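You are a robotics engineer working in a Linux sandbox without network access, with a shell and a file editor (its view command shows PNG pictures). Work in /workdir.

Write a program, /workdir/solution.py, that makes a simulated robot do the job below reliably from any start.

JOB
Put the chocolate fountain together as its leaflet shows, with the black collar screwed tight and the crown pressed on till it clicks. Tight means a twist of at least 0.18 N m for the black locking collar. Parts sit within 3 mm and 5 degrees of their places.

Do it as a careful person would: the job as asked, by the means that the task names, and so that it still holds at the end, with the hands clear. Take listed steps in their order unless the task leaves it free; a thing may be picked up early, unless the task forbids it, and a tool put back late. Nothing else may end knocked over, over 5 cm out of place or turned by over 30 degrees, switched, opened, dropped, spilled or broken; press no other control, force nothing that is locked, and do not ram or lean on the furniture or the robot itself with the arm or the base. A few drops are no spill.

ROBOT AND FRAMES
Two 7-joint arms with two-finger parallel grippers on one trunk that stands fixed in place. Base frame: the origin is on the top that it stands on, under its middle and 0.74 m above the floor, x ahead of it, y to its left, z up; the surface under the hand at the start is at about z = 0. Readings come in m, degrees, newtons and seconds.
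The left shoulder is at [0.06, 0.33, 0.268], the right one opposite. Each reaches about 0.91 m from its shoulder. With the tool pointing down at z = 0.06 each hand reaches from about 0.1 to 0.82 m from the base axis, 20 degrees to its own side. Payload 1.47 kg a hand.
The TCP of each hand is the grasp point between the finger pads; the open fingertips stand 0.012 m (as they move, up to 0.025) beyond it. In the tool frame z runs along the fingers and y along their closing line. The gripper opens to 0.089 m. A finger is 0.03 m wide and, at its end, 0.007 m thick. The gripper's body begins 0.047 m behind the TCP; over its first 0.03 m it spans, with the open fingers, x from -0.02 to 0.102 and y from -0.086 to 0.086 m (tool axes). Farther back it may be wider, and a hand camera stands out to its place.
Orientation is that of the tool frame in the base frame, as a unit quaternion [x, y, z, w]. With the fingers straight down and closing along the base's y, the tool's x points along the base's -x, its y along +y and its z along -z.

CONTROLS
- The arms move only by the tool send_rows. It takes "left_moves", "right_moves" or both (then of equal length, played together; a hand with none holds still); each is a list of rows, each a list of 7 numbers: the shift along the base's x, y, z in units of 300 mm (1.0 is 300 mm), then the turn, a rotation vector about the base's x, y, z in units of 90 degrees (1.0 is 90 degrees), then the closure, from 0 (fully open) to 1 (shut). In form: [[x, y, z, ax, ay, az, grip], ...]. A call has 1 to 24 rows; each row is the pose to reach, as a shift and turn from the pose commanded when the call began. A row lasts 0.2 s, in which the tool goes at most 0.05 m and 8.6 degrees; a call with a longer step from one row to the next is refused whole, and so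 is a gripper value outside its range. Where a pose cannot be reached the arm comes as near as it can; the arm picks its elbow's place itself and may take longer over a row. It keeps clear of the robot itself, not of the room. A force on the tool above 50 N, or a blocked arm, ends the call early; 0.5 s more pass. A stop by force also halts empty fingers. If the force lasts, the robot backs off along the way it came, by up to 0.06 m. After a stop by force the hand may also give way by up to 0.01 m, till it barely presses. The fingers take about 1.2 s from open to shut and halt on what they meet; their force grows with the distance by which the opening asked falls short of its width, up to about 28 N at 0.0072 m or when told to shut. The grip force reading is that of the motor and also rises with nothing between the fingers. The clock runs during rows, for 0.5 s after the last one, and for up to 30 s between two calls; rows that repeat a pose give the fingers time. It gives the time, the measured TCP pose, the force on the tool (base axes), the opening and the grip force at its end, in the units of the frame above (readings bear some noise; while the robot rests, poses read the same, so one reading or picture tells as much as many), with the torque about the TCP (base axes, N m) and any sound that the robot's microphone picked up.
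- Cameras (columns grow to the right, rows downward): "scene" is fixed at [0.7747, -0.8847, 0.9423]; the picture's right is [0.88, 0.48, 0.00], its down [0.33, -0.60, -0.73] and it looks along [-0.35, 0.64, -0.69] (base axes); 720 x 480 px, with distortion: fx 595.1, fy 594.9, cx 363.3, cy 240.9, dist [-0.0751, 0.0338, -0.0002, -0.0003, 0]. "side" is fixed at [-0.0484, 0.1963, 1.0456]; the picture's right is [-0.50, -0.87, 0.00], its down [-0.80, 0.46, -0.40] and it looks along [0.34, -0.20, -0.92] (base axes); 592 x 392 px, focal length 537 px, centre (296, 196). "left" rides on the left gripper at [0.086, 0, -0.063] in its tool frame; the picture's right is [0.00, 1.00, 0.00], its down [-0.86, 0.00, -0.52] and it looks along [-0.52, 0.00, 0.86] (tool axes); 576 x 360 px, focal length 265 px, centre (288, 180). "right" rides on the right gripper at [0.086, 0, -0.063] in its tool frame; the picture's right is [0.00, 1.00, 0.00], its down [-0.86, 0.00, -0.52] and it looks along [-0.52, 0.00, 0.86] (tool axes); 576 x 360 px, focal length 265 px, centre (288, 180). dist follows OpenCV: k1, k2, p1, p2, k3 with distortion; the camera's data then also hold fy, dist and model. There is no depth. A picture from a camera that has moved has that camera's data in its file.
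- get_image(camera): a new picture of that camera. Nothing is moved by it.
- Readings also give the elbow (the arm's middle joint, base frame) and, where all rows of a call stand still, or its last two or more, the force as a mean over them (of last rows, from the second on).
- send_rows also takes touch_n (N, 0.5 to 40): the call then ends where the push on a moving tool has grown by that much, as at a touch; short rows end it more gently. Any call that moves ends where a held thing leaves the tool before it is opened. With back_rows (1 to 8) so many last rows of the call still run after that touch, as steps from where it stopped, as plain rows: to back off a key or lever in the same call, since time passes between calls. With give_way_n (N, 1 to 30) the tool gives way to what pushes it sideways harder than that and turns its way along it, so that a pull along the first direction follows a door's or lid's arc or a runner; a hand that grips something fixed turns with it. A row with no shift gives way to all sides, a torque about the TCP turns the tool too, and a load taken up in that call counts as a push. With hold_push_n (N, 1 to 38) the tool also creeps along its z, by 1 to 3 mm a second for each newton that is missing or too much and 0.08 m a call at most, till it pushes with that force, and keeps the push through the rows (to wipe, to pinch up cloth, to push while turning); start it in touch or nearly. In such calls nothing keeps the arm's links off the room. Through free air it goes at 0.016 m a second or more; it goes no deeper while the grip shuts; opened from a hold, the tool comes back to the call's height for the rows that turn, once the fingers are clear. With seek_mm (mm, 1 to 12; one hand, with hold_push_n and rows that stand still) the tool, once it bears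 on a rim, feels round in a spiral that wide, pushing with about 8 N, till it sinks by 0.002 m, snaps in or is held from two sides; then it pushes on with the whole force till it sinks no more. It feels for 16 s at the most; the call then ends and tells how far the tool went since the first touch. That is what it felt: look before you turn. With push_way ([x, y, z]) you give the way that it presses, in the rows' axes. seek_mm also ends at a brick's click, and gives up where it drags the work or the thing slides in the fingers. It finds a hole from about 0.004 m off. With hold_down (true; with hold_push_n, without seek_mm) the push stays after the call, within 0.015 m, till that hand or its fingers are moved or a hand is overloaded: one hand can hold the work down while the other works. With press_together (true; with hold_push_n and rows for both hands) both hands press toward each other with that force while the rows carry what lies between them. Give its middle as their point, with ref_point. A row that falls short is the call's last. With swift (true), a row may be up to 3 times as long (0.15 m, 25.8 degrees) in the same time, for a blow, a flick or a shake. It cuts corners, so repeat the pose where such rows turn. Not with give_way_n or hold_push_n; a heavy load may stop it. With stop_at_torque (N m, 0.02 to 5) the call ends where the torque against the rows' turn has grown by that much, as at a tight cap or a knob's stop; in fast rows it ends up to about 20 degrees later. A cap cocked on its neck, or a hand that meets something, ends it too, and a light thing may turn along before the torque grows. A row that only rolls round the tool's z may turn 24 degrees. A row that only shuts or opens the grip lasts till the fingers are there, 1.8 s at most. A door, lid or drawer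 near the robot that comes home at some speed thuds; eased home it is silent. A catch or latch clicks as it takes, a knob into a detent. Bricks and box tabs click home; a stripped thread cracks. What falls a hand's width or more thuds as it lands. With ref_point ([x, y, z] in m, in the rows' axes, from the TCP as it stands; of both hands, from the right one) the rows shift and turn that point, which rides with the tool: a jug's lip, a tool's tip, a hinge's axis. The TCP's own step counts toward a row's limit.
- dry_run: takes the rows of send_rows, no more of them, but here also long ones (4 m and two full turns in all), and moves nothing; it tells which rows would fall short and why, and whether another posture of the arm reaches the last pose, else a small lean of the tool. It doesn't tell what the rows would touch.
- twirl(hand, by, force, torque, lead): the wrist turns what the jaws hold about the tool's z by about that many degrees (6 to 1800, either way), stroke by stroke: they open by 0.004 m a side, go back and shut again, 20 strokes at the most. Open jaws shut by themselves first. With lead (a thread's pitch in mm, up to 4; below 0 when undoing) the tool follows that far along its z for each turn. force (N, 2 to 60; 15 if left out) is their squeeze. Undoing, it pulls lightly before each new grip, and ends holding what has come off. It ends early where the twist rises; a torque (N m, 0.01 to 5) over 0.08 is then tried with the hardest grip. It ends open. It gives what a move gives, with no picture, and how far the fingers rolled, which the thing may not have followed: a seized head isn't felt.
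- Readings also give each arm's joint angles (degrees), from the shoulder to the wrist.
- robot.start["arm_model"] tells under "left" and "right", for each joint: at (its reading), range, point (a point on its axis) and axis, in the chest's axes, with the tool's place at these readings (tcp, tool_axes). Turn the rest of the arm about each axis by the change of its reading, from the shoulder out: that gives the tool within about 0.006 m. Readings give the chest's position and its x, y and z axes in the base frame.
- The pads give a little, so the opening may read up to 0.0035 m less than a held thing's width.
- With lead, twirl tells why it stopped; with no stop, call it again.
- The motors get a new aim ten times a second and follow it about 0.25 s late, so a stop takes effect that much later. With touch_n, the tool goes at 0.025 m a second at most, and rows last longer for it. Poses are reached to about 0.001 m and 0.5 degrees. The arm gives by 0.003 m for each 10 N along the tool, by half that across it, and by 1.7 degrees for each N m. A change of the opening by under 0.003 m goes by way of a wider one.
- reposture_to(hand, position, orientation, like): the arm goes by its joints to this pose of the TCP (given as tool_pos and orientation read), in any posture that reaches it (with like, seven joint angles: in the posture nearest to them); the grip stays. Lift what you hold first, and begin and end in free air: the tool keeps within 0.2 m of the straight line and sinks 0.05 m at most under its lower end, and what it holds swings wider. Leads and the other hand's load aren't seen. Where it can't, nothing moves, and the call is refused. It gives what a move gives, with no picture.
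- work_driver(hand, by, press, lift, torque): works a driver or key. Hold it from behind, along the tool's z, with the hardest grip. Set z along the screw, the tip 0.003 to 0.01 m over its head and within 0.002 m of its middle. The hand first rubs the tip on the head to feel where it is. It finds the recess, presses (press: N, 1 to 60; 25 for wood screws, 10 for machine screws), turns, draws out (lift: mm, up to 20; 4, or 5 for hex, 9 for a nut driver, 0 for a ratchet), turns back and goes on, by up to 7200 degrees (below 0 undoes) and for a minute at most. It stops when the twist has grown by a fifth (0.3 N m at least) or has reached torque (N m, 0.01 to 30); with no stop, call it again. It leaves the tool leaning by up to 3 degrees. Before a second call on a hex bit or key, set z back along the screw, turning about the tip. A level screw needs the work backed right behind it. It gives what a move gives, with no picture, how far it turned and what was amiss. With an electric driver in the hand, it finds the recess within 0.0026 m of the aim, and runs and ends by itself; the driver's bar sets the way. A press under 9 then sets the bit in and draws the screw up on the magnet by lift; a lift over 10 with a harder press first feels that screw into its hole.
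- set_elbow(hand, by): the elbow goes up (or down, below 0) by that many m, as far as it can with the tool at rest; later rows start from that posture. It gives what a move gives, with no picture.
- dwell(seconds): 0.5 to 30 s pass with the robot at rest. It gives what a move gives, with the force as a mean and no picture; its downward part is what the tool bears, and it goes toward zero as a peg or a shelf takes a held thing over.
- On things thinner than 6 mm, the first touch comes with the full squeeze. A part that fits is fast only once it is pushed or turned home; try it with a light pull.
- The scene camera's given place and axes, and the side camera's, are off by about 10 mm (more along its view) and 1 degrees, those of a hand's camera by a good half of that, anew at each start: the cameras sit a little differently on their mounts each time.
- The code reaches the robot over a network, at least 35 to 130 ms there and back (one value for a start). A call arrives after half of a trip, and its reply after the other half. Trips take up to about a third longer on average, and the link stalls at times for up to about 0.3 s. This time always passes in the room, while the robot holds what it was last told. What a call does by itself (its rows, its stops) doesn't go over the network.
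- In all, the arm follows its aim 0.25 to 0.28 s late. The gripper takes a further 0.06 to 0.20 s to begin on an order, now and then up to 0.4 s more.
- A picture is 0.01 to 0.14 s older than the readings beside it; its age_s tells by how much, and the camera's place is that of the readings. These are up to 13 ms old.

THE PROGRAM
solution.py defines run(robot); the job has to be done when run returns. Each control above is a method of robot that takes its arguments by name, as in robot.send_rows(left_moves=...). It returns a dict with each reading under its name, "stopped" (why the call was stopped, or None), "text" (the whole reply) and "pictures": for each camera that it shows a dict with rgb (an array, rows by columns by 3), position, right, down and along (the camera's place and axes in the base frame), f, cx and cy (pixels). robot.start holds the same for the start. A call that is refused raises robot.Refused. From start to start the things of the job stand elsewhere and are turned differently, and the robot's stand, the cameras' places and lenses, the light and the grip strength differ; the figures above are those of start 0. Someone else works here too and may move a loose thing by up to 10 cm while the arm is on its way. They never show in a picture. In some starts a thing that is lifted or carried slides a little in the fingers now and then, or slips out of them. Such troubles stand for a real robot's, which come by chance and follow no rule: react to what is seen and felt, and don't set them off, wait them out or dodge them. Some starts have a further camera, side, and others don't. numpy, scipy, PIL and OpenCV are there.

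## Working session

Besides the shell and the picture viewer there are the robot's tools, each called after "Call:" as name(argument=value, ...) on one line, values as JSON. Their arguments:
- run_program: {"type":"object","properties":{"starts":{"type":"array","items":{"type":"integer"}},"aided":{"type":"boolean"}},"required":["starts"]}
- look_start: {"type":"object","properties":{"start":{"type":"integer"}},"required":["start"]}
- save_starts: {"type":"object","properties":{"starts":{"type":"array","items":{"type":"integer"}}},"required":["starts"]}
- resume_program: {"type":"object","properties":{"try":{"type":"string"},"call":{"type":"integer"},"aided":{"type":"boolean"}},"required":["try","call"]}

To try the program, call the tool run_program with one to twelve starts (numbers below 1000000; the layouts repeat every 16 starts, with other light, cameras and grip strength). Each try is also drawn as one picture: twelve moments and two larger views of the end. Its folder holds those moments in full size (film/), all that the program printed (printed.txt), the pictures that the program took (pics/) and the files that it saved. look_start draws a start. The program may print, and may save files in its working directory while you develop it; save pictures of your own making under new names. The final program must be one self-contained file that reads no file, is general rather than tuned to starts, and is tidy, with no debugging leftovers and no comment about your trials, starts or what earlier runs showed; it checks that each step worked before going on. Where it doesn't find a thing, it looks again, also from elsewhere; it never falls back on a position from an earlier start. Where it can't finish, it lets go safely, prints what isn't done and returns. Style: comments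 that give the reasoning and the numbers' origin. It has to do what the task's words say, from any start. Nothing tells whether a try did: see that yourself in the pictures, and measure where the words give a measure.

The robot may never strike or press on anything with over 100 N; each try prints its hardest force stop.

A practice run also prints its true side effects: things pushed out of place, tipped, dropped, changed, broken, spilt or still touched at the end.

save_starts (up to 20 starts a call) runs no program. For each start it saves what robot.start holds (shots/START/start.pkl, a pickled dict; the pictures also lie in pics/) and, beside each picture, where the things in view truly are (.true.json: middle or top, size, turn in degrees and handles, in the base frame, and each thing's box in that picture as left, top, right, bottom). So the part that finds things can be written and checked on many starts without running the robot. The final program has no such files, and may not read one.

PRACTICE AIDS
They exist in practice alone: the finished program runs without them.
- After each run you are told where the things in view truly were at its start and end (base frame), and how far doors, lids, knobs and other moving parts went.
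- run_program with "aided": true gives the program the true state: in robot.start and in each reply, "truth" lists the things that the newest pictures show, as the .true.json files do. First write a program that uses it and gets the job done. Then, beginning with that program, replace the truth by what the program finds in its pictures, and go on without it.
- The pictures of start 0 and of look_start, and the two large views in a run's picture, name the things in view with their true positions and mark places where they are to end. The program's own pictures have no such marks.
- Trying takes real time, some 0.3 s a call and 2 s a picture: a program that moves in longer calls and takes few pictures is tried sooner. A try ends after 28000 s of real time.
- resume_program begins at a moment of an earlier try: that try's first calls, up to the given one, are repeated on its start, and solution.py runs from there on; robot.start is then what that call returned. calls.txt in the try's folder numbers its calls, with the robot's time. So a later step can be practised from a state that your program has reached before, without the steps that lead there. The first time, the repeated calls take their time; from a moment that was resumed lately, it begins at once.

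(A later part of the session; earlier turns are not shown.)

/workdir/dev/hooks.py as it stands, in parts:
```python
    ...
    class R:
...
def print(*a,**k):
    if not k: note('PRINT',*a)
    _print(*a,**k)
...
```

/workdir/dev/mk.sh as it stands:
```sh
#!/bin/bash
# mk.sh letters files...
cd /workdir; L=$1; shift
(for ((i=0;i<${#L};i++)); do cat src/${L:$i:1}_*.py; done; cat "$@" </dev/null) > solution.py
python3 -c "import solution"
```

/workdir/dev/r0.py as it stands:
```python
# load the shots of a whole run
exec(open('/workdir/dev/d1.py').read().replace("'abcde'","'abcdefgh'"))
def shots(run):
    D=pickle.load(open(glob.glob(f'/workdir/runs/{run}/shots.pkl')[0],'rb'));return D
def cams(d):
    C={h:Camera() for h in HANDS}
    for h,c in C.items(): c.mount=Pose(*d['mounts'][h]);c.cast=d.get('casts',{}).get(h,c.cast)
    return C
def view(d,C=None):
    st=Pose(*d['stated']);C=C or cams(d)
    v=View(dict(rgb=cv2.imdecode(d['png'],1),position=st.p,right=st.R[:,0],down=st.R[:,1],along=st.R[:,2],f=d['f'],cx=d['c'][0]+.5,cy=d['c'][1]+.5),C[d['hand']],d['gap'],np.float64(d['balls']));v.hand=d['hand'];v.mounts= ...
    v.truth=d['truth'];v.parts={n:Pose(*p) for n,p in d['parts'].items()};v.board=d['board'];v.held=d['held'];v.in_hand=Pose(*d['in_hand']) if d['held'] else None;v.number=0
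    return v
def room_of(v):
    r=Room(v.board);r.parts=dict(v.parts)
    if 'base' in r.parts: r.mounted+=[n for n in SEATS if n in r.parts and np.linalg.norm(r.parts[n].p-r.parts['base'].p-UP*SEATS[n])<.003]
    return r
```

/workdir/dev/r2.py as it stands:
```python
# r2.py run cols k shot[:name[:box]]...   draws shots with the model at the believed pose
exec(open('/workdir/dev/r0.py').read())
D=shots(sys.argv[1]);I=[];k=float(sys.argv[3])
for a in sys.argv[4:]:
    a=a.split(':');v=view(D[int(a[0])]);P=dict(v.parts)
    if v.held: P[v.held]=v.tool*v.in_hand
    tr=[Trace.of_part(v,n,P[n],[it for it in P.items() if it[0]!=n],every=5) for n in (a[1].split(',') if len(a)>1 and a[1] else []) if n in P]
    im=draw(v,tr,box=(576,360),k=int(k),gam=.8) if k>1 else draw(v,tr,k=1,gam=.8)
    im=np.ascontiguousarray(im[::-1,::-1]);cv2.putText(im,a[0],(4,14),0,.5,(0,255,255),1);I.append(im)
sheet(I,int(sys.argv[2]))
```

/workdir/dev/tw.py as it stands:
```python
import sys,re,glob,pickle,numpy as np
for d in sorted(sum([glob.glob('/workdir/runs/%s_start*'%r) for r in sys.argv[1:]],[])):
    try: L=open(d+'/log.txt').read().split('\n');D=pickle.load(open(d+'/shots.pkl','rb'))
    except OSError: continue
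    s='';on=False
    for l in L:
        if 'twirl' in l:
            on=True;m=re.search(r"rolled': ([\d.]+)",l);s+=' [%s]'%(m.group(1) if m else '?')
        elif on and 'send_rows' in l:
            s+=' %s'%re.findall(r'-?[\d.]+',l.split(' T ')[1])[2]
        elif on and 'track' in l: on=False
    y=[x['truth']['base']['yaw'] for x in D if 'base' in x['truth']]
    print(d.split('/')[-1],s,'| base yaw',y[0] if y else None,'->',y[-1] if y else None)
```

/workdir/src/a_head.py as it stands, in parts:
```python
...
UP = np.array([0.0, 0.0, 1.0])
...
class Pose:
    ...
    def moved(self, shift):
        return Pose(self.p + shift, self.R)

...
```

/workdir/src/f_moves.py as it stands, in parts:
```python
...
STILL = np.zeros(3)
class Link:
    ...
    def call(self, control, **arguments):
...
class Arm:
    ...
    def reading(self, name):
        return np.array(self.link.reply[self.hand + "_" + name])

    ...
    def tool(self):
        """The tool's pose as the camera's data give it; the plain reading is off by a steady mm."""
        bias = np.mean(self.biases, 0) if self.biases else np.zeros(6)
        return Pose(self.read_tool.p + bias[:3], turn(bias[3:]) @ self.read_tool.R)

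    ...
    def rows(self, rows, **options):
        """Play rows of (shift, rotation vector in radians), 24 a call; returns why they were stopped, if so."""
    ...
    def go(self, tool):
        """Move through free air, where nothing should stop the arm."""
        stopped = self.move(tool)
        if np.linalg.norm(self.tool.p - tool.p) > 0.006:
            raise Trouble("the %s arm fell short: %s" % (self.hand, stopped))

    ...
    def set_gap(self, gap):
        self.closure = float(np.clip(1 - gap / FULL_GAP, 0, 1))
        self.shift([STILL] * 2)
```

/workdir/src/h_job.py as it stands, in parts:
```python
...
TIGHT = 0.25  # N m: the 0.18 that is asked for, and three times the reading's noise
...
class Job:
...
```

```bash
cd /workdir; python3 dev/tw.py 026 028; grep -n -A30 "  tighten" runs/028_start66/log.txt | cut -c1-220 | head -34; grep -n -A14 "mount collar" runs/028_start56/log.txt | cut -c1-200;  grep -n -B8 -A6 "not where it was\." runs/028_start69/log.txt runs/028_start70/log.txt -h | cut -c1-200
```

```text
026_start48  [720.0] [367.0] 29. | base yaw -90.0 -> -91.0
026_start49  [720.0] [343.0] 32. | base yaw -90.0 -> -88.0
026_start50  [720.0] [368.0] 21. 38. | base yaw -90.0 -> -92.0
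026_start51  [720.0] [367.0] 20. 33. | base yaw -90.0 -> -91.0
026_start52  [720.0] [375.0] 15. 19. 24. 17. 25. 45. | base yaw -90.0 -> -90.0
026_start53  [720.0] [366.0] 39. | base yaw -90.0 -> -92.0
026_start54  [720.0] [351.0] 28. | base yaw -90.0 -> -90.0
026_start55  [720.0] [367.0] 26. | base yaw -90.0 -> -90.0
026_start56  | base yaw -90.0 -> -90.0
026_start57  [720.0] [358.0] 17. 20. 22. 31. | base yaw -90.0 -> -92.0
026_start58  [720.0] [367.0] 19. 24. 31. | base yaw -90.0 -> -92.0
026_start59  [720.0] [364.0] 24. 26. | base yaw -90.0 -> -90.0
028_start56  [720.0] [367.0] 18. 33. | base yaw -90.0 -> -91.0
028_start60  [720.0] [367.0] 15. 16. 39. | base yaw -90.0 -> -90.0
028_start61  [720.0] [368.0] 17. 24. 38. | base yaw -90.0 -> -92.0
028_start62  [720.0] [367.0] 15. 26. | base yaw -90.0 -> -90.0
028_start63  [720.0] [364.0] 13. 29. | base yaw -90.0 -> -92.0
028_start64  [720.0] [351.0] 18. 23. 16. 30. | base yaw -90.0 -> -90.0
028_start65  [720.0] [367.0] 27. | base yaw -90.0 -> -90.0
028_start66  [720.0] [374.0] 13. 13. 16. 20. 20. [0.0] 16. 31. | base yaw -90.0 -> -90.0
028_start67  [720.0] [368.0] 28. | base yaw -90.0 -> -91.0
028_start68  [720.0] [367.0] 29. | base yaw -90.0 -> -93.0
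028_start69  [720.0] [351.0] 20. 21. 14. 28. | base yaw -90.0 -> -90.0
028_start70  [720.0] [367.0] 16. 32. | base yaw -90.0 -> -92.0
49: 202  344    tighten
50- 214  355      confirm collar #22 True m 0.50 views 1 at [335.6   3.6 108.2] tilt 0.5 ERR [0.6 1.6 2.2] dt 0
51- 272  427      . 118 twirl right {'by': 720, 'force': 15, 'torque': 0.25, 'lead': 2.0} p [335.1   2.2 124.3] F [ 0.1 -0.4  0. ] T [ 2. -2. -3.] gap 53.7 {'fingers rolled': 720.0, 'strokes': 6}  
52- 311  516      . 120 twirl right {'by': 720, 'force': 15, 'torque': 0.25, 'lead': 2.0} p [334.8   2.2 122. ] F [-0.6 -0.3 -0.7] T [3. 2. 0.] gap 53.4 {'fingers rolled': 374.0, 'strokes': 5} the twist at the wrist rose
53- 318  537      . 125 send_rows right {} p [334.9   2.  122.1] F [0.8 0.5 0.5] T [ 2. -3. 13.] gap 35.2   
54- 319  542      . 126 send_rows right {} p [334.9   1.9 122.1] F [ 1.9  1.9 -0.3] T [-3. 14. 13.] gap 35.2   
55- 321  546      . 127 send_rows right {} p [334.9   2.  122.1] F [ 0.4 -0.8  1.5] T [-10.   6.  16.] gap 34.7   
56- 322  550      . 128 send_rows right {} p [334.9   2.1 122.1] F [ 0.4 -0.3  0.1] T [ 1. -3. 20.] gap 34.7   
57- 324  554      . 129 send_rows right {} p [335.    2.1 122.1] F [-0.9 -1.6  2.3] T [ -1. -15.  20.] gap 34.7   
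58- 326  560      MOVED collar [0.335, 0.002, 0.106] -> [0.335, 0.002, 0.1] tilt 0
59- 326  561      track #23 True at [334.7   3.2  68.5] tilt 0.0 ERR [-0.3  1.2 -0.5] dt 0
60- 326  561      shows collar #23 True m 0.49 at [334.7   3.2 100.5] tilt 0.0 ERR [-0.3  1.2  0.5] dt 0
61- 326  561      TROUBLE in tighten the collar is not tight (0.20 N m)
62- 326  561    PRINT While fitting the collar: the collar is not tight (0.20 N m).
63- 326  561    recover
64: 326  561    tighten
65- 336  576      confirm collar #24 True m 0.47 views 2 at [334.8   2.1 100. ] tilt 4.1 ERR [-0.2  0.1  0. ] dt 4
66- 353  610      . 142 twirl right {'by': 720, 'force': 15, 'torque': 0.25, 'lead': 2.0} p [335.1   2.2 123.7] F [-0.5  0.  -0.6] T [ 1.  3. -3.] gap 51.9 {'fingers rolled': 0.0, 'strokes': 2} the twist at the wrist ros
67- 356  619      . 144 send_rows right {} p [335.1   2.3 123.8] F [1.2 0.1 0.3] T [ 2. 10. 16.] gap 35.0   
68- 358  624      . 145 send_rows right {} p [335.2   2.3 123.8] F [-0.6 -0.8  1.3] T [16.  7. 31.] gap 35.0   
69- 361  630      track #25 True at [334.7   3.6  68.5] tilt 0.0 ERR [-0.3  1.6 -0.5] dt 0
70- 361  630      shows collar #25 True m 0.50 at [334.7   3.6 100.5] tilt 0.0 ERR [-0.3  1.6  0.5] dt 0
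71- 361  630  mount auger
72- 365  644    chose left cost 40 lean 0 width 24.0 open 40.0 q [ 66.   8.   4. 126.  -1.  46. 100.] goal [334.7   3.6 109. ] cpu 4
73- 375  657    confirm auger #26 True m 0.46 views 4 at [ 231.6 -110.7   73. ] tilt 0.0 ERR [ 6.6 -2.7  0. ] dt 0
74- 380  664    gripped gap 23.3 F [-0.4  2.7  1.6] grip 28.3
75- 387  675    carried gap 22.8 q [ 38. -10.  11. 120.   2.  70.  78.] F [-1.   0.1 -0.2]
76- 387  678    track #27 True at [334.3   1.6  68.5] tilt 0.0 ERR [-0.7 -0.4 -0.5] dt 0
77- 387  678    held auger #27 a 0.52 slide [-6.8 -0.3  2.5] [ 0.6  0.9 -0. ] at [329.5   1.2 219. ] tilt 1.1 ERR [-1.5 -1.8 -3. ] dt 0
78- 394  689    sank auger True off [-1.3 -0.7 -2.8]
79- 397  695    track #28 True at [334.7   1.6  68.5] tilt 0.0 ERR [-0.3 -0.4 -0.5] dt 0
80- 397  695    shows auger #28 True m 0.57 at [334.7   1.6 173. ] tilt 0.0 ERR [-0.3 -0.4  0. ] dt 0
81- 397  695  mount tower
82- 402  705    chose right cost 123 lean 60 width 36.4 open 52.4 q [  38.   39.   33.  101.    6.  100. -152.] goal [334.7   1.6  93. ] cpu 6
37: 161  366  mount collar
38- 164  374    chose right cost 181 lean 30 width 35.2 open 51.2 q [ 54.  77.  59.  49. -52.  67. 108.] goal [385.6  52.2  99. ] cpu 4
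39- 174  384    confirm collar #19 True m 0.70 views 4 at [199.9 392.8  12.2] tilt 20.9 ERR [-0.1 -0.2 -0.8] dt -0
40- 180  389    gripped gap 36.0 F [-0.4 -0.1 -0.6] grip 28.2
41- 191  404    carried gap 35.2 q [ 18.  37.  56.  89. -44.  99. -24.] F [ 0.1 -0.8  0.2]
42- 191  407    track #20 True at [386.4  51.4  68.5] tilt 0.0 ERR [ 1.4 -0.6 -0.5] dt 0
43- 191  407    held collar #20 a 0.74 slide [-0.2  0.1 -1.2] [-0.9  1.2  0.5] at [384.7  52.9 166.9] tilt 1.5 ERR [ 1.7 -2.1 -1.1] dt 1
44- 196  413    sank collar True off [-0.2 -0.8  7. ]
45- 198  416      probe off [ 0.2 -1.   6.6] F [-0.7 -1.8  4.5] T [-12.2   3.   -0.9]
46- 200  419      probe off [ 0.2 -1.2  6.5] F [-0.5 -1.6  4.1] T [-9.3  2.   1.1]
47- 202  422      probe off [ 0.2 -2.4  5.7] F [ 0.2  0.  -0.1] T [-0.  0.  1.]
48- 204  425    sank collar True off [ 0.2 -2.4 -0.9]
49- 207  430    track #21 True at [386.4  51.4  68.5] tilt 0.0 ERR [ 1.4 -0.6 -0.5] dt 0
50- 207  430    shows collar #21 True m 0.59 at [386.4  51.4 106.5] tilt 0.0 ERR [ 1.4 -0.6  0.5] dt 0
51- 207  430    tighten
105- 509  975    sank large tier True off [ 0.6 -0.6  1.6]
106- 512  982    track #37 True at [385.3   3.1  68.5] tilt 0.0 ERR [ 0.3  1.1 -0.5] dt 0
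107- 512  982    shows large tier #37 True m 0.67 at [385.3   3.1 138. ] tilt 0.0 ERR [-0.7  1.1  0. ] dt 0
108- 512  982  mount medium tier
109- 515  988    chose right cost 109 lean 35 width 45.4 open 61.4 q [ -29.   23.   20.  120.   13.   67. -152.] goal [385.3   3.1 162. ] cpu 2
110- 521  996    MOVED medium tier [0.445, -0.326, 0.024] -> [0.447, -0.264, 0.024] tilt 0
111- 521  996    confirm medium tier #38 False m 0.06 views 3 at [ 444.3 -325.1   24. ] tilt 0.0 ERR [ -2.7 -61.1   0. ] dt 0
112- 521  996    TROUBLE in pick the medium tier is not where it was
113: 521  996    PRINT While fitting the medium tier: the medium tier is not where it was.
114- 521  996    recover
115- 521  996    find medium tier
116- 528 1016      inspect medium tier
117- 539 1028        confirm medium tier #41 True m 0.66 views 3 at [ 445.9 -263.    24. ] tilt 0.0 ERR [-1.1  1.   0. ] dt 0
118- 541 1033    chose right cost 106 lean 35 width 45.4 open 61.4 q [ -32.   24.   31.  122.   13.   63. -144.] goal [385.3   3.1 162. ] cpu 2
119- 546 1040    confirm medium tier #42 True m 0.63 views 4 at [ 445.9 -263.2   24. ] tilt 0.0 ERR [-1.1  0.8  0. ] dt 0
--
22- 111  251    sank ring True off [-0.4  0.8  0.4]
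23- 114  261    track #15 True at [384.3  52.5  68.5] tilt 0.0 ERR [-0.7  0.5 -0.5] dt 0
24- 114  261    shows ring #15 True m 0.73 at [384.3  52.5  87. ] tilt 0.0 ERR [-0.7 -0.5  0. ] dt 0
25- 114  261  mount basin
26- 118  266    chose left cost 35 lean 32 width 7.0 open 23.0 q [  3.  28. -10. 112.  25.  69. 112.] goal [384.3  52.5  90. ] cpu 1
27- 127  277    MOVED basin [0.43, 0.252, 0.026] -> [0.448, 0.316, 0.026] tilt 0
28- 127  278    confirm basin #16 False m 0.14 views 3 at [430.1 251.5  25.3] tilt 0.0 ERR [-17.9 -64.5  -0.7] dt 0
29- 127  278    TROUBLE in pick the basin is not where it was
30: 127  278    PRINT While fitting the basin: the basin is not where it was.
31- 127  278    recover
32- 127  278    find basin
33- 138  296      inspect basin
34- 145  304        confirm basin #19 True m 0.76 views 3 at [448.4 315.2  25.3] tilt 0.0 ERR [ 0.4 -0.8 -0.7] dt 0
35- 150  308    chose left cost 53 lean 32 width 7.0 open 23.0 q [ 50.  18. -23. 131. -27.  51.  48.] goal [384.3  52.5  90. ] cpu 1
36- 155  315    confirm basin #20 True m 0.70 views 4 at [448.4 315.2  25.3] tilt 0.0 ERR [ 0.4 -0.8 -0.7] dt 0
```

```bash
cd /workdir; sed -n 118,124p runs/028_start66/calls.txt | cut -c1-150; cat > dev/e7.py <<'E'

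def run(robot):
    job=Job(robot);arm=job.arms['right']
    for k in range(3):
        arm.set_gap(0);T=arm.tool
        r=arm.rows([(STILL, arm.tool.axis * np.radians(angle)) for angle in range(1, 21)], stop_at_torque=TIGHT)
        print(r,'turned %.1f'%np.degrees(Rotation.from_matrix(arm.tool.R@T.R.T).magnitude()),arm.reading('wrist_torque'),arm.gap)
        arm.set_gap(.05)
    arm.go(arm.tool.moved(UP*.1));job.link.call('get_image',camera='scene')
E
dev/mk.sh abcdefgh dev/e7.py; python3 dev/r2.py 028_start66 2 2 26:auger 27:auger
```

```text
118 271.6 s twirl
119 273.1 s send_rows
120 310.9 s twirl
121 312.5 s send_rows
122 313.9 s send_rows
123 315.3 s send_rows
124 316.6 s send_rows
```

Call:
resume_program(try="028_start66", call=120, aided=true)

```text
start 66: the program ran to its end; ended at 321 s after 11 calls; force stops 0; side effects: none; picture: runs/029_start66/film.png
truly, at the start (base frame, m): red sealing ring middle [0.22, 0.127, 0.019], turned -90.0 degrees; steel chocolate basin middle [0.38, 0.202, 0.026], turned -90.0 degrees; cream auger middle [0.225, -0.108, 0.073], turned -90.0 degrees; stepped steel tower middle [0.123, 0.012, 0.075], turned 82.0 degrees; large steel tier middle [0.4, -0.173, 0.025], turned -90.0 degrees; medium steel tier middle [0.154, -0.197, 0.023], turned 173.0 degrees; small steel tier middle [0.182, -0.356, 0.023], turned 70.0 degrees; black locking collar middle [0.163, 0.369, 0.017], turned -173.0 degrees; brown crown cup middle [0.045, 0.174, 0.012], turned 41.0 degrees; chocolate fountain base middle [0.33, 0.002, 0.069], turned -90.0 degrees; chocolate fountain leaflet middle [0.594, 0.002, 0.133], turned -90.0 degrees; teal fountain board middle [0.325, 0.002, 0.011], turned -90.0 degrees
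truly, at the end (base frame, m): red sealing ring middle [0.336, 0.002, 0.087], turned -106.0 degrees; steel chocolate basin middle [0.335, 0.003, 0.106], turned -120.0 degrees; cream auger middle [0.225, -0.108, 0.073], turned -90.0 degrees; stepped steel tower middle [0.123, 0.012, 0.075], turned 82.0 degrees; large steel tier middle [0.4, -0.173, 0.025], turned -90.0 degrees; medium steel tier middle [0.154, -0.197, 0.023], turned 173.0 degrees; small steel tier middle [0.182, -0.356, 0.023], turned 70.0 degrees; black locking collar middle [0.335, 0.002, 0.1], turned 106.0 degrees; brown crown cup middle [0.045, 0.174, 0.012], turned 41.0 degrees; chocolate fountain base middle [0.33, 0.002, 0.069], turned -90.0 degrees; teal fountain board middle [0.325, 0.002, 0.011], turned -90.0 degrees; chocolate fountain leaflet middle [0.594, 0.002, 0.133], turned -90.0 degrees
stopped in row 9 (right hand): the torque grew by the amount asked; the commanded pose is now the measured one turned 7.4 [ 0.05  0.04 -0.16] 0.0349
stopped in row 3 (right hand): the torque grew by the amount asked; the commanded pose is now the measured one turned 0.6 [ 0.07  0.   -0.18] 0.0346
stopped in row 3 (right hand): the torque grew by the amount asked; the commanded pose is now the measured one turned 0.6 [ 0.04  0.08 -0.18] 0.0349
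```

View /workdir/dev/v.png

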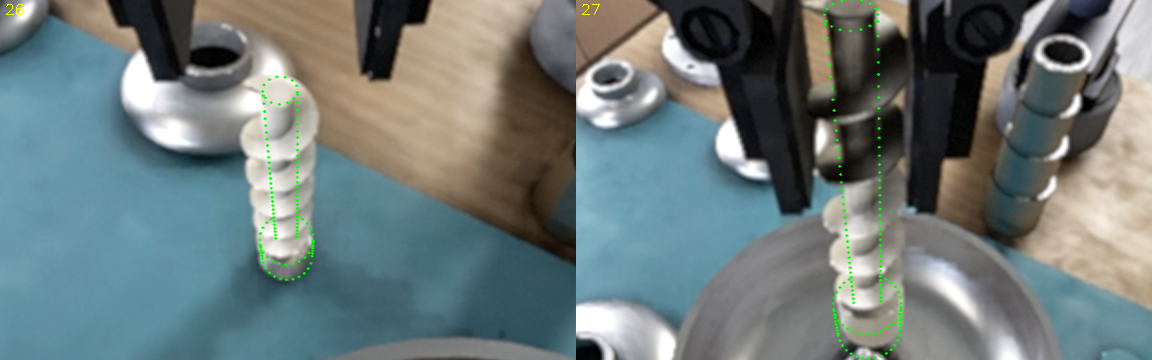

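```bash
cd /workdir; ls; wc -l src/*; cat dev/mk.sh; cat dev/ed.py
```

```text
dev
pics
runs
shots
solution.py
src
start0
   105 src/a_head.py
   158 src/b_arm.py
   127 src/c_shape.py
   392 src/d_vision.py
    95 src/e_room.py
   305 src/f_moves.py
   247 src/g_scout.py
   476 src/h_job.py
  1905 total
#!/bin/bash
# mk.sh letters files...
cd /workdir; L=$1; shift
(for ((i=0;i<${#L};i++)); do cat src/${L:$i:1}_*.py; done; cat "$@" </dev/null) > solution.py
python3 -c "import solution"
def sub(f,a,b,n=1):
    f='/workdir/'+f;s=open(f).read();assert s.count(a)>=1,(f,a);open(f,'w').write(s.replace(a,b) if n==0 else s.replace(a,b,n))
def between(f,a,b,new):
    f='/workdir/'+f;s=open(f).read();i=s.index(a);j=s.index(b,i+1) if b else len(s);open(f,'w').write(s[:i]+new+s[j:])
```

```bash
cd /workdir; cat src/a_head.py src/b_arm.py
```

```text
"""Assemble the chocolate fountain as its leaflet shows.

Order: sealing ring, basin, locking collar (screwed tight), auger, tower, large, medium and small
tier, crown (pressed till it clicks). All of them are round and go down one axis with about 0.6 mm
of play, so each is handled alike: find it by its outline, grip it, measure it in the fingers,
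lower it by feel, and look that it sits. Lengths are in m and angles in degrees unless noted.
"""
import collections
import contextlib
import functools
import itertools
import time

import cv2
import numpy as np
from scipy import ndimage
from scipy.spatial import distance_matrix
from scipy.spatial.transform import Rotation

UP = np.array([0.0, 0.0, 1.0])
HANDS = ("right", "left")
OTHER = {"right": "left", "left": "right"}


class Trouble(Exception):
    """A step did not go as planned."""


class Blocked(Trouble):
    """A move was not made: no free way was found, or the robot refused it."""


# ---------------------------------------------------------------------------------- geometry

def unit(v):
    return np.asarray(v, float) / np.linalg.norm(v, axis=-1, keepdims=True)


def turn(vector):
    """Rotation matrix of a rotation vector given in radians."""
    return Rotation.from_rotvec(vector).as_matrix()


def rot_z(angle):
    c, s = np.cos(np.radians(angle)), np.sin(np.radians(angle))
    o = np.zeros_like(c)
    return np.stack([c, -s, o, s, c, o, o, o, o + 1], -1).reshape(np.shape(angle) + (3, 3))


def rot_y(angle):
    c, s = np.cos(np.radians(angle)), np.sin(np.radians(angle))
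    o = np.zeros_like(c)
    return np.stack([c, o, s, o, o + 1, o, -s, o, c], -1).reshape(np.shape(angle) + (3, 3))


def angle_between(a, b):
    return np.degrees(np.arctan2(np.linalg.norm(np.cross(a, b)), np.dot(a, b)))


def swing(a, b):
    """The smallest rotation that takes direction a to direction b."""
    normal = np.cross(a, b)
    if np.linalg.norm(normal) < 1e-9:
        normal = np.cross(a, [0.6, 0.8, 0.0])
    return turn(unit(normal) * np.radians(angle_between(a, b)))


class Pose:
    """A place p and axes R (as columns). A part's pose has p at its foot and z along its axis."""

    def __init__(self, p=(0, 0, 0), R=np.eye(3)):
        self.p, self.R = np.array(p, float), np.array(R, float)

    def __mul__(self, other):
        return Pose(self.p + self.R @ other.p, self.R @ other.R)

    def inverse(self):
        return Pose(-self.p @ self.R, self.R.T)

    def to_world(self, points):
        return np.asarray(points) @ self.R.T + self.p

    def to_local(self, points):
        return (np.asarray(points) - self.p) @ self.R

    def moved(self, shift):
        return Pose(self.p + shift, self.R)

    def turned(self, rotation, about):
        return Pose(about + rotation @ (self.p - about), rotation @ self.R)

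    @property
    def axis(self):
        return self.R[:, 2]


def around(part, tool):
    """A tool pose given in a round part's frame, turned about its axis in steps of 15 degrees."""
    return [part * Pose(R=rot_z(float(way))) * tool for way in range(0, 360, 15)]


def tool_axes(heading, lean=0.0):
    """Fingers down with the camera looking toward heading; lean swings the fingers that way too."""
    return rot_z(heading) @ rot_y(180.0 - lean)


# ------------------------------------------------------------------------------------- the arms
# The right arm as robot.start["arm_model"] gives it, turned back to all joints at zero: its axes
# run z, y, z, y, z, y, z. The left arm is its mirror image.

SHOULDER = np.array([0.06, -0.33, 0.268])
UPPER_ARM = np.array([0.0525, 0.0, 0.293])
FOREARM = np.array([-0.0775, 0.0, 0.3425])
WRIST = np.array([-0.076, 0.0, 0.2468])
MIRROR = {"right": np.array([1.0, 1.0, 1.0]), "left": np.array([1.0, -1.0, 1.0])}
TOOL_AT_ZERO = np.diag([-1.0, -1.0, 1.0])
# Plans keep to elbow-up postures well inside the joints' ranges. There the arm cannot meet itself,
# so the robot has no reason to swap a planned posture for another one far away.
JOINT_LOW = np.array([-70.0, -70, -100, 30, -125, -70, -167])
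JOINT_HIGH = np.array([150.0, 95, 100, 158, 125, 150, 167])

# The links' shells as capsules (from, to, radius; mm in each link's frame), as pictures show them.
LINK_SHELLS = (
    [((0, 0, 0), (0, 30, 0), 50)],
    [((0, 85, 0), (0, 80, 130), 46), ((0, 40, 140), (0, 0, 150), 47), ((0, 0, 190), (0, 0, 190), 47)],
    [((15, 0, 230), (52, 15, 293), 48), ((52, -20, 293), (52, -20, 293), 47)],
    [((0, -78, 0), (-77, -75, 107), 45), ((-77, -35, 112), (-77, 0, 117), 45),
     ((-77, 0, 150), (-77, 0, 177), 44)],
    [((0, 0, -130), (0, -10, -115), 44), ((0, -45, -85), (0, -62, -35), 33), ((0, -55, 0), (0, -20, 0), 42)],
    [((0, 10, 0), (-76, 0, 0), 48), ((-76, 0, 35), (-76, 0, 90), 48)],
)
# The gripper's body, the box on its back, and the camera on its stalk (mm, tool frame).
HAND_SHELLS = [((0, -28, -69), (0, 28, -69), 26), ((0, -22, -95), (0, 22, -95), 33),
               ((0, -10, -130), (0, 10, -130), 41), ((-45, 0, -92), (-45, 0, -108), 21),
               ((45, 0, -117), (80, 0, -92), 9), ((94, 0, -83), (94, 0, -83), 21)]
FULL_GAP = 0.089
CAMERA_MOUNT = Pose((0.086, 0.0, -0.063), rot_y(-31.15) @ rot_z(90.0))


def balls(capsules):
    """Rows (x, y, z, radius) in m of balls strung along capsules given in mm."""
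    rows = [[*centre, radius] for a, b, radius in capsules
            for centre in np.linspace(a, b, int(np.ceil(np.linalg.norm(np.subtract(a, b)) / radius)) + 1)]
    return np.array(rows) / 1000


LINK_BALLS = [balls(shells) for shells in LINK_SHELLS]
LINK_OF_BALL = np.concatenate([[i] * len(b) for i, b in enumerate(LINK_BALLS)])
LINK_RADII = np.concatenate(LINK_BALLS)[:, 3]


def fingertip(gap):
    """How far the fingertips stand beyond the TCP: they swing on links of 55 mm, 12 mm when open."""
    sideways = 0.0355 - (FULL_GAP - gap) / 2
    return 0.012 + np.sqrt(0.055 ** 2 - sideways ** 2) - 0.042


@functools.lru_cache(maxsize=64)
def hand_balls(gap):
    """The gripper as balls in the tool frame, with the fingers this far apart."""
    tip, inner = 1000 * fingertip(gap), 500 * gap
    knuckle = (52 + 0.38 * 1000 * gap - 5, -38 - 0.3 * 1000 * gap)
    capsules = list(HAND_SHELLS)
    for side in (1, -1):
        for back, thick in ((3.5, 3.5), (9, 3.5), (17, 6), (27, 6), (37, 6)):
            y, x = side * (inner + thick), 16 - thick
            capsules.append(((-x, y, tip - back), (x, y, tip - back), thick))
        capsules.append(((0, side * (inner + 12), tip - 48), (0, side * knuckle[0], knuckle[1]), 12))
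    return balls(capsules)


def link_frames(q):
    """Axes and origins of the right arm's seven links for joint angles q (any leading shape)."""
    q = np.asarray(q, float)
    axes = [rot_z(q[..., 0])]
    for j in range(1, 7):
        axes.append(axes[-1] @ (rot_y if j % 2 else rot_z)(q[..., j]))
    shoulder = np.broadcast_to(SHOULDER, q.shape[:-1] + (3,))
    elbow = shoulder + axes[2] @ UPPER_ARM
    wrist = elbow + axes[3] @ FOREARM
    return axes, [shoulder, shoulder, shoulder, elbow, wrist, wrist, wrist + axes[5] @ WRIST]


def mirrored(hand, p, R):
    m = MIRROR[hand]
    return p * m, R * m * m[:, None]


def forward(hand, q):
    """Place and axes of the tool."""
    axes, origins = link_frames(q)
    return mirrored(hand, origins[6], axes[6] @ TOOL_AT_ZERO)


def arm_centres(hand, q):
    axes, origins = link_frames(q)
    return np.concatenate([origins[i][..., None, :] + b[:, :3] @ np.swapaxes(axes[i], -1, -2)
                           for i, b in enumerate(LINK_BALLS)], -2) * MIRROR[hand]


def joint_distance(a, b):
    """How far apart postures are, in degrees; the wrist's joints swing less and so count less."""
    return np.linalg.norm((a - b) * [1, 1, 1, 1, 0.7, 0.7, 0.4], axis=-1)


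def postures(hand, tools):
    """Joint angles that put the tool at these poses, and which pose each set belongs to.

    There is a set for every 4 degrees of the last joint. That joint fixes the wrist point, whose
    distance from the shoulder fixes the elbow, and the forearm must stand square to the wrist's hinge.
    """
    which, q7 = (v.ravel() for v in np.meshgrid(np.arange(len(tools)), np.arange(-164.0, 165.0, 4.0)))
    p, R = mirrored(hand, np.array([t.p for t in tools])[which], np.array([t.R for t in tools])[which])
    R6 = R @ TOOL_AT_ZERO @ rot_z(-q7)
    reach, hinge = p - R6 @ WRIST - SHOULDER, R6[:, :, 1]
    a, b = np.linalg.norm(UPPER_ARM), np.linalg.norm(FOREARM)
    found = []
    with np.errstate(invalid="ignore", divide="ignore"):
        bend = np.arccos(((reach ** 2).sum(1) - a * a - b * b) / (2 * a * b))
        q4 = np.degrees(bend + np.arctan2(UPPER_ARM[0], UPPER_ARM[2]) - np.arctan2(FOREARM[0], FOREARM[2]))
        in_forearm = rot_y(-q4) @ UPPER_ARM + FOREARM
        flat = reach - (reach * hinge).sum(1, keepdims=True) * hinge
        cosine = in_forearm[:, 2:] / np.linalg.norm(flat, axis=1, keepdims=True)
        for elbow_side in (1, -1):
            z = cosine * unit(flat) + elbow_side * np.sqrt(1 - cosine ** 2) * np.cross(hinge, unit(flat))
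            x = (reach - in_forearm[:, 2:] * z) / in_forearm[:, :1]
            R4 = np.stack([x, np.cross(z, x), z], -1)
            R3, rest = R4 @ rot_y(-q4), np.swapaxes(R4, 1, 2) @ R6
            for s in (1, -1):
                q1, q2, q3, q5, q6 = np.degrees([
                    np.arctan2(s * R3[:, 1, 2], s * R3[:, 0, 2]), s * np.arccos(R3[:, 2, 2]),
                    np.arctan2(s * R3[:, 2, 1], -s * R3[:, 2, 0]),
                    np.arctan2(-rest[:, 0, 1], rest[:, 1, 1]), np.arctan2(-rest[:, 2, 0], rest[:, 2, 2])])
                found.append(np.stack([q1, q2, q3, q4, q5, q6, q7], 1))
        found = np.concatenate(found)
        within = ((found > JOINT_LOW) & (found < JOINT_HIGH)).all(1)
    return found[within], np.tile(which, 4)[within]


def follow(hand, q, tool):
    """The postures on a straight way to this pose with the least joint motion, as rows are played.

    None if the way leaves the joints' ranges or crosses a singular posture.
    """
    p, R = mirrored(hand, tool.p, tool.R)
    p0, R0 = forward("right", q)
    twist = Rotation.from_matrix(R @ R0.T).as_rotvec()
    steps = int(max(np.linalg.norm(p - p0) / 0.012, np.linalg.norm(twist) / 0.08)) + 1
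    way = [np.array(q, float)]
    for share in np.arange(1, steps + 1) / steps:
        q, aim = way[-1], turn(twist * share) @ R0
        for _ in range(2):
            axes, origins = link_frames(q)
            hinges = np.array([axes[j][:, 1 if j % 2 else 2] for j in range(7)])
            jacobian = np.hstack([np.cross(hinges, origins[6] - np.array(origins)), hinges]).T
            miss = np.r_[p0 + (p - p0) * share - origins[6],
                         Rotation.from_matrix(aim @ (axes[6] @ TOOL_AT_ZERO).T).as_rotvec()]
            q = q + np.degrees(np.linalg.pinv(jacobian) @ miss)
        if np.abs(q - way[-1]).max() > 14 or (q < JOINT_LOW - 5).any() or (q > JOINT_HIGH + 3).any():
            return None
        way.append(q)
    return np.array(way)
```

```bash
cd /workdir; cat src/c_shape.py src/e_room.py
```

```text
# ------------------------------------------------------------------------------------ the parts

class Shape:
    """A round part, given by its section: corners (radius, height, trust) in mm, anticlockwise.

    Trust is how sharply the edge at that corner, and the flank after it, show in pictures.
    """
    CELL, PAD = 0.00025, 0.02

    def __init__(self, colour, corners):
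        corners = np.array(corners, float)
        self.colour, self.section, self.trust = colour, corners[:, :2] / 1000, corners[:, 2]
        self.radius, self.height = self.section.max(0)
        self.flanks = np.roll(self.section, -1, 0) - self.section
        self.normals = unit(self.flanks[:, ::-1] * [1, -1])
        size = np.int32((np.array([self.height + self.PAD, self.radius]) + self.PAD) / self.CELL)
        solid = cv2.fillPoly(np.zeros(size, np.uint8),
                             [np.int32(np.round((self.section + [0, self.PAD]) / self.CELL))], 1)
        self.depth = (ndimage.distance_transform_edt(solid == 0)
                      - ndimage.distance_transform_edt(solid)) * self.CELL
        self.middle = UP * self.height / 2
        self.cover, self.body = self.balls(), self.inner_points(60)

    def distance(self, points):
        """Signed distance from the part's surface, for points in its frame."""
        r = np.hypot(points[..., 0], points[..., 1]) / self.CELL
        z = (points[..., 2] + self.PAD) / self.CELL
        column, row = np.minimum(r, self.depth.shape[1] - 1), np.clip(z, 0, self.depth.shape[0] - 1)
        near = self.depth[np.int32(row + 0.49), np.int32(column + 0.49)]
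        beyond = np.hypot(r - column, z - row) * self.CELL
        return np.where(beyond > 0, np.hypot(beyond + self.PAD, np.sqrt(np.abs(near ** 2 - self.PAD ** 2))), near)

    def hides(self, points, eye):
        """Which points (in the part's frame) its body hides from the eye."""
        ways = unit(eye - points)
        nearest = ((self.middle - points) * ways).sum(1)
        span = np.hypot(self.radius, self.height / 2)
        hidden = np.linalg.norm(points + nearest[:, None] * ways - self.middle, axis=1) < span
        first = np.maximum(nearest[hidden] - span, 0.001)
        last = np.clip(nearest[hidden] + span, first, np.linalg.norm(eye - points[hidden], axis=1))
        along = np.linspace(first, last, int(span / 0.001) + 10, axis=1)[..., None]
        hidden[hidden] = self.distance(points[hidden, None] + along * ways[hidden, None]).min(1) < -0.0006
        return hidden

    def edges(self, eye, spacing):
        """Points, tangents and trust of the sharp rims and the outline that the eye sees."""
        found = []
        bearing, away = np.arctan2(eye[1], eye[0]), np.hypot(eye[0], eye[1]) + 1e-9
        for i in np.flatnonzero(self.trust):
            (r, z), before, normal, flank = self.section[i], self.normals[i - 1], self.normals[i], self.flanks[i]
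            if r > 0 and before[0] * normal[1] - before[1] * normal[0] > 0:
                phi = np.linspace(0, 2 * np.pi, int(2 * np.pi * r / spacing) + 6, endpoint=False)
                sight = np.stack([away * np.cos(phi - bearing) - r, np.full_like(phi, eye[2] - z)], 1)
                facing = (sight @ before > 0).astype(int) + (sight @ normal > 0)
                phi = phi[(facing == 1) | ((facing == 2) & (before @ normal < 0.5))]
                c, s = np.cos(phi), np.sin(phi)
                found.append(np.stack([r * c, r * s, z + 0 * c, -s, c, 0 * c, i + 0 * c], 1))
            grazing = normal[0] * r - normal[1] * (eye[2] - z)
            if r > 0 and normal[0] > 0 and abs(grazing) < normal[0] * away:
                count = int(np.linalg.norm(flank) / spacing) + 1
                rz = self.section[i] + (np.arange(count)[:, None] + 0.5) / count * flank
                for phi in bearing + np.array([1, -1]) * np.arccos(grazing / (normal[0] * away)):
                    spread = np.array([[np.cos(phi), np.sin(phi), 0], UP])
                    found.append(np.hstack([rz @ spread, np.tile([*unit(flank) @ spread, i], (count, 1))]))
        found = np.concatenate(found)
        found = found[~self.hides(found[:, :3], eye)]
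        return found[:, :3], found[:, 3:6], self.trust[found[:, 6].astype(int)]

    def balls(self):
        """Balls (x, y, z, radius) that cover the part, to carry it clear of other things."""
        rows = []
        for (r, z), flank in zip(self.section, self.flanks):
            for share in np.arange(0, 1, 0.02 / np.linalg.norm(flank)):
                r1, z1 = np.array([r, z]) + share * flank
                phi = np.linspace(0, 2 * np.pi, int(r1 / 0.004) + 1, endpoint=False)
                rows += [(r1 * np.cos(a), r1 * np.sin(a), z1, 0.003) for a in phi]
        rows = np.array(rows)
        return rows[np.unique(np.round(rows[:, :3] / 0.018), axis=0, return_index=True)[1]]

    def inner_points(self, count):
        """Points spread evenly through the part's material: from any side they show its colour."""
        row, column = np.nonzero(self.depth < -0.0008)
        share = np.cumsum(column + 1.0) / np.sum(column + 1.0)
        chosen = np.searchsorted(share, (np.arange(count) + 0.5) / count)
        r, phi = column[chosen] * self.CELL, 2.4 * np.arange(count)  # 2.4 radians: the golden angle
        return np.stack([r * np.cos(phi), r * np.sin(phi), row[chosen] * self.CELL - self.PAD], 1)

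    def resting(self, tilt, heading):
        """Its pose when it rests on z = 0, tilted toward this heading, with its middle over the origin."""
        R = rot_z(float(heading)) @ rot_y(float(tilt))
        lowest = (self.section[:, 1] * R[2, 2] - self.section[:, 0] * abs(R[2, 0])).min()
        return Pose(-(R @ self.middle) * [1, 1, 0] - UP * lowest, R)


def tier(skirt, bore, height):
    """A dome with a neck of 12 mm on top, whose wall is 3.9 mm thick."""
    neck, rise = bore + 3.9, height - 12
    dome = [(neck + (skirt - neck) * r, rise * z) for r, z in ((1, 0), (0.93, 0.32), (0.71, 0.66), (0.35, 0.92))]
    return Shape("steel", [(*corner, 0.3) for corner in dome]
                 + [(neck, rise, 0.5), (neck, height, 0.7), (bore, height, 1), (bore, rise - 2, 0)]
                 + [(r - 2.5, max(z - 2, 0), 0) for r, z in dome[::-1]])


# The sections were measured in close pictures of the parts, to about 0.3 mm.
SHAPES = {
    "base": Shape("brown", [(0, 4, 0), (70, 4, 0), (70, 9, 0.3), (70, 58, 0.5), (68.3, 64, 0.5), (62, 68, 0.5),
                            (30, 75, 0.2), (11.1, 75, 1), (11.1, 98, 0.5), (9.5, 99, 0), (3.7, 99, 1),
                            (3.7, 119, 0.5), (0, 119, 0)]),
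    "ring": Shape("red", [(11.7, 0, 0.5), (20.9, 0, 1), (20.9, 6, 1), (11.7, 6, 0.5)]),
    "basin": Shape("steel", [(11.6, 0, 0.3), (55, 0, 0), (72, 9, 0), (82, 22, 0), (85, 30, 0), (88.1, 31, 0.7),
                             (88.1, 32.6, 1), (83.6, 32.6, 0.5), (79, 23, 0), (69, 11, 0), (53, 3, 0), (11.6, 3, 1)]),
    "collar": Shape("black", [(11.5, 0, 0.3), (17.6, 0, 1), (17.6, 15, 1), (11.5, 15, 0.5)]),
    "auger": Shape("cream", [(0, 0, 0), (12, 0, 1), (12, 21, 0.7), (4.8, 21, 0.7), (4.8, 128, 1), (0, 128, 0)]),
    "tower": Shape("steel", [(19, 0, 0.7), (23.5, 0, 1), (23.5, 44, 0.5), (20.8, 44, 1), (20.8, 83, 0.5),
                             (18.2, 83, 1), (18.2, 119, 0.5), (15.6, 119, 1), (15.6, 150, 1), (13, 150, 1),
                             (13, 22, 0), (19, 18, 0)]),
    "large tier": tier(63, 21.4, 31),
    "medium tier": tier(51.5, 18.8, 30),
    "small tier": tier(39.5, 16.3, 28),
    "crown": Shape("dark", [(16.3, 0, 0.3), (20.3, 0, 0.7), (20.3, 12, 0.7), (26.9, 24, 1), (24.5, 24, 0),
                            (20.5, 15, 0), (16.3, 15, 0.3)]),
}
# What the arms keep clear of: the auger with its flights, and the base with its knob on any side.
BULKS = dict(SHAPES, auger=Shape("cream", [(0, 0, 0), (12, 0, 0), (12, 128, 0), (0, 128, 0)]),
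             base=Shape("brown", [(0, 0, 0), (82, 0, 0), (82, 48, 0), (70, 50, 0), (68, 64, 0), (30, 74.5, 0),
                                  (11, 74.5, 0), (11, 99, 0), (4, 99, 0), (4, 119, 0), (0, 119, 0)]))


# ------------------------------------------------------------------------------------- the room

BOARD_HALF, BOARD_TOP = np.array([0.165, 0.4]), 0.009
# From the board's middle: the leaflet's foot is 0.17 m ahead and the fridge's side 0.5 m to the left.
# The fridge's door stands out from that side, from 0.22 m ahead.
LEAFLET_FOOT, FRIDGE_SIDE, FRIDGE_DOOR = 0.17, 0.5, (0.22, 0.44)
TABLE_LOW, TABLE_HIGH = np.array([-0.42, -0.425]), np.array([0.37, 0.425])
# The camera mast between the arms, and the arms' feet, as capsules (from, to, radius).
STAND = [((0, 0, -0.05), (0, 0, 0.03), 0.052), ((0.02, 0, 0.07), (-0.09, 0, 0.07), 0.037),
         ((-0.01, 0, 0.07), (-0.2, 0, 0.8), 0.028)]
FEET = [((0.06, y, -0.05), (0.06, y, top), radius) for y in (-0.33, 0.33) for top, radius in ((0.22, 0.052), (-0.02, 0.072))]
# Round the feet, the robot itself keeps the hands out of these; dry_run shows it to within 2 mm.
KEEP_OUT = [((0.077, 0.329 * side, 0.057), (0.06, 0.34 * side, 0.2), 0.07) for side in (1, -1)]
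FIXED_BALLS = balls([(np.multiply(a, 1000), np.multiply(b, 1000), 1000 * r - 5) for a, b, r in STAND + FEET[::2]])
FLANGES = [rot_z(np.arange(0.0, 360, 20)) @ [radius, 0, 0.005] + [x, y, 0]
           for x, y, radius in ((0.06, -0.33, 0.068), (0.06, 0.33, 0.068), (0, 0, 0.05))]
LINK_PADDING = 0.012  # the links' shells are known less well than the hand


def capsule_distance(points, capsules):
    distances = []
    for a, b, radius in capsules:
        way = np.subtract(b, a)
        along = np.clip((points - a) @ way / (way @ way), 0, 1)
        distances.append(np.linalg.norm(points - a - along[..., None] * way, axis=-1) - radius)
    return np.min(distances, 0)


def box_distance(beyond):
    """Signed distance from a box, given how far points lie beyond each pair of its faces."""
    return np.linalg.norm(np.maximum(beyond, 0), axis=-1) + np.minimum(beyond.max(-1), 0)


class Room:
    """The board's middle and the poses of the parts that are not in a hand."""

    def __init__(self, board):
        self.board, self.parts = np.array(board, float), {}
        self.mounted = ["base"]  # the parts that make up the fountain so far, all on one axis
        self.unknown = 0.0  # up to this height things may stand that have not been found
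        self.suspects = []  # (name, pose) of where a part that is being looked for might be

    def floor(self, points):
        """Height of the board or the table under these points."""
        return BOARD_TOP * (np.abs(points[..., :2] - self.board) < BOARD_HALF).all(-1)

    def is_open(self, points, margin):
        """Which points lie this far inside the table's free area, before the leaflet and clear of the robot."""
        low, high = self.board + TABLE_LOW + margin, self.board + [LEAFLET_FOOT + margin, TABLE_HIGH[1]] - margin
        return (((points[..., :2] > low) & (points[..., :2] < high)).all(-1)
                & (capsule_distance(points * [1, 1, 0], STAND + FEET) > margin - 0.005))

    def without(self, *names):
        return [(name, pose) for name, pose in self.parts.items() if name not in names]

    def ground(self):
        """Points all over the table on which a part could rest, the fountain's top included."""
        ground = ColourMap.area(self.board + TABLE_LOW, self.board + TABLE_HIGH)
        ground[..., 2] = self.floor(ground)
        for name, reach, height in (("base", 0.06, 0.073), ("basin", 0.08, self.basin_level())):
            if name in self.parts:
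                pose = self.parts[name]
                ground[np.linalg.norm((ground - pose.p)[..., :2], axis=-1) < reach, 2] = pose.p[2] + height
        return ground

    def basin_level(self):
        """How high over the basin's foot a part can lie in it: the large tier leaves only a slot of 2 cm."""
        return 0.028 if "large tier" in self.mounted else 0.003

    def sunk(self, name, pose):
        """How deep a part at this pose would be sunk into the table, the board or the basin."""
        points = pose.to_world(SHAPES[name].cover[:, :3])
        depths = self.floor(points) - points[:, 2]
        if "basin" in self.mounted:
            x, y, z = self.parts["basin"].to_local(points).T
            depths = np.where((np.hypot(x, y) < 0.08) & (z > 0), self.basin_level() - z, depths)
        return np.percentile(depths, 90)  # the board's edge is known only to a few mm

    def leaflet(self):
        """Points over the leaflet's face, and along the back of its stand, 0.2 m behind its foot."""
        section = [(0.405 * z, z) for z in np.linspace(0, 0.27, 6)] + [(0.2, 0)]
        return np.array([[*self.board + [LEAFLET_FOOT + x, y], z] for y in np.linspace(-0.24, 0.24, 9) for x, z in section])

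    def distances(self, points, skip=()):
        """From each point to each obstacle in turn (first axis)."""
        x, y, z = np.moveaxis(points - [*self.board, 0], -1, 0)
        board = box_distance(np.stack([np.abs(x) - BOARD_HALF[0], np.abs(y) - BOARD_HALF[1], z - BOARD_TOP], -1))
        # The leaflet leans back by 22 degrees; it is 0.42 wide, 0.265 high and up to 0.03 off the middle.
        leaflet = box_distance(np.stack([0.375 * z - 0.927 * (x - LEAFLET_FOOT), np.abs(y) - 0.24, z - 0.27], -1))
        fridge = np.minimum(FRIDGE_SIDE - y, box_distance(FRIDGE_DOOR - np.stack([x, y], -1)))
        found = [np.minimum(z - self.unknown, board), fridge, leaflet, capsule_distance(points, STAND),
                 np.minimum(0.42 - x, points[..., 0] + 0.2)]  # cupboards ahead, chairs behind
        return found + [BULKS[name].distance(pose.to_local(points)) for name, pose in self.without(*skip) + self.suspects]
```

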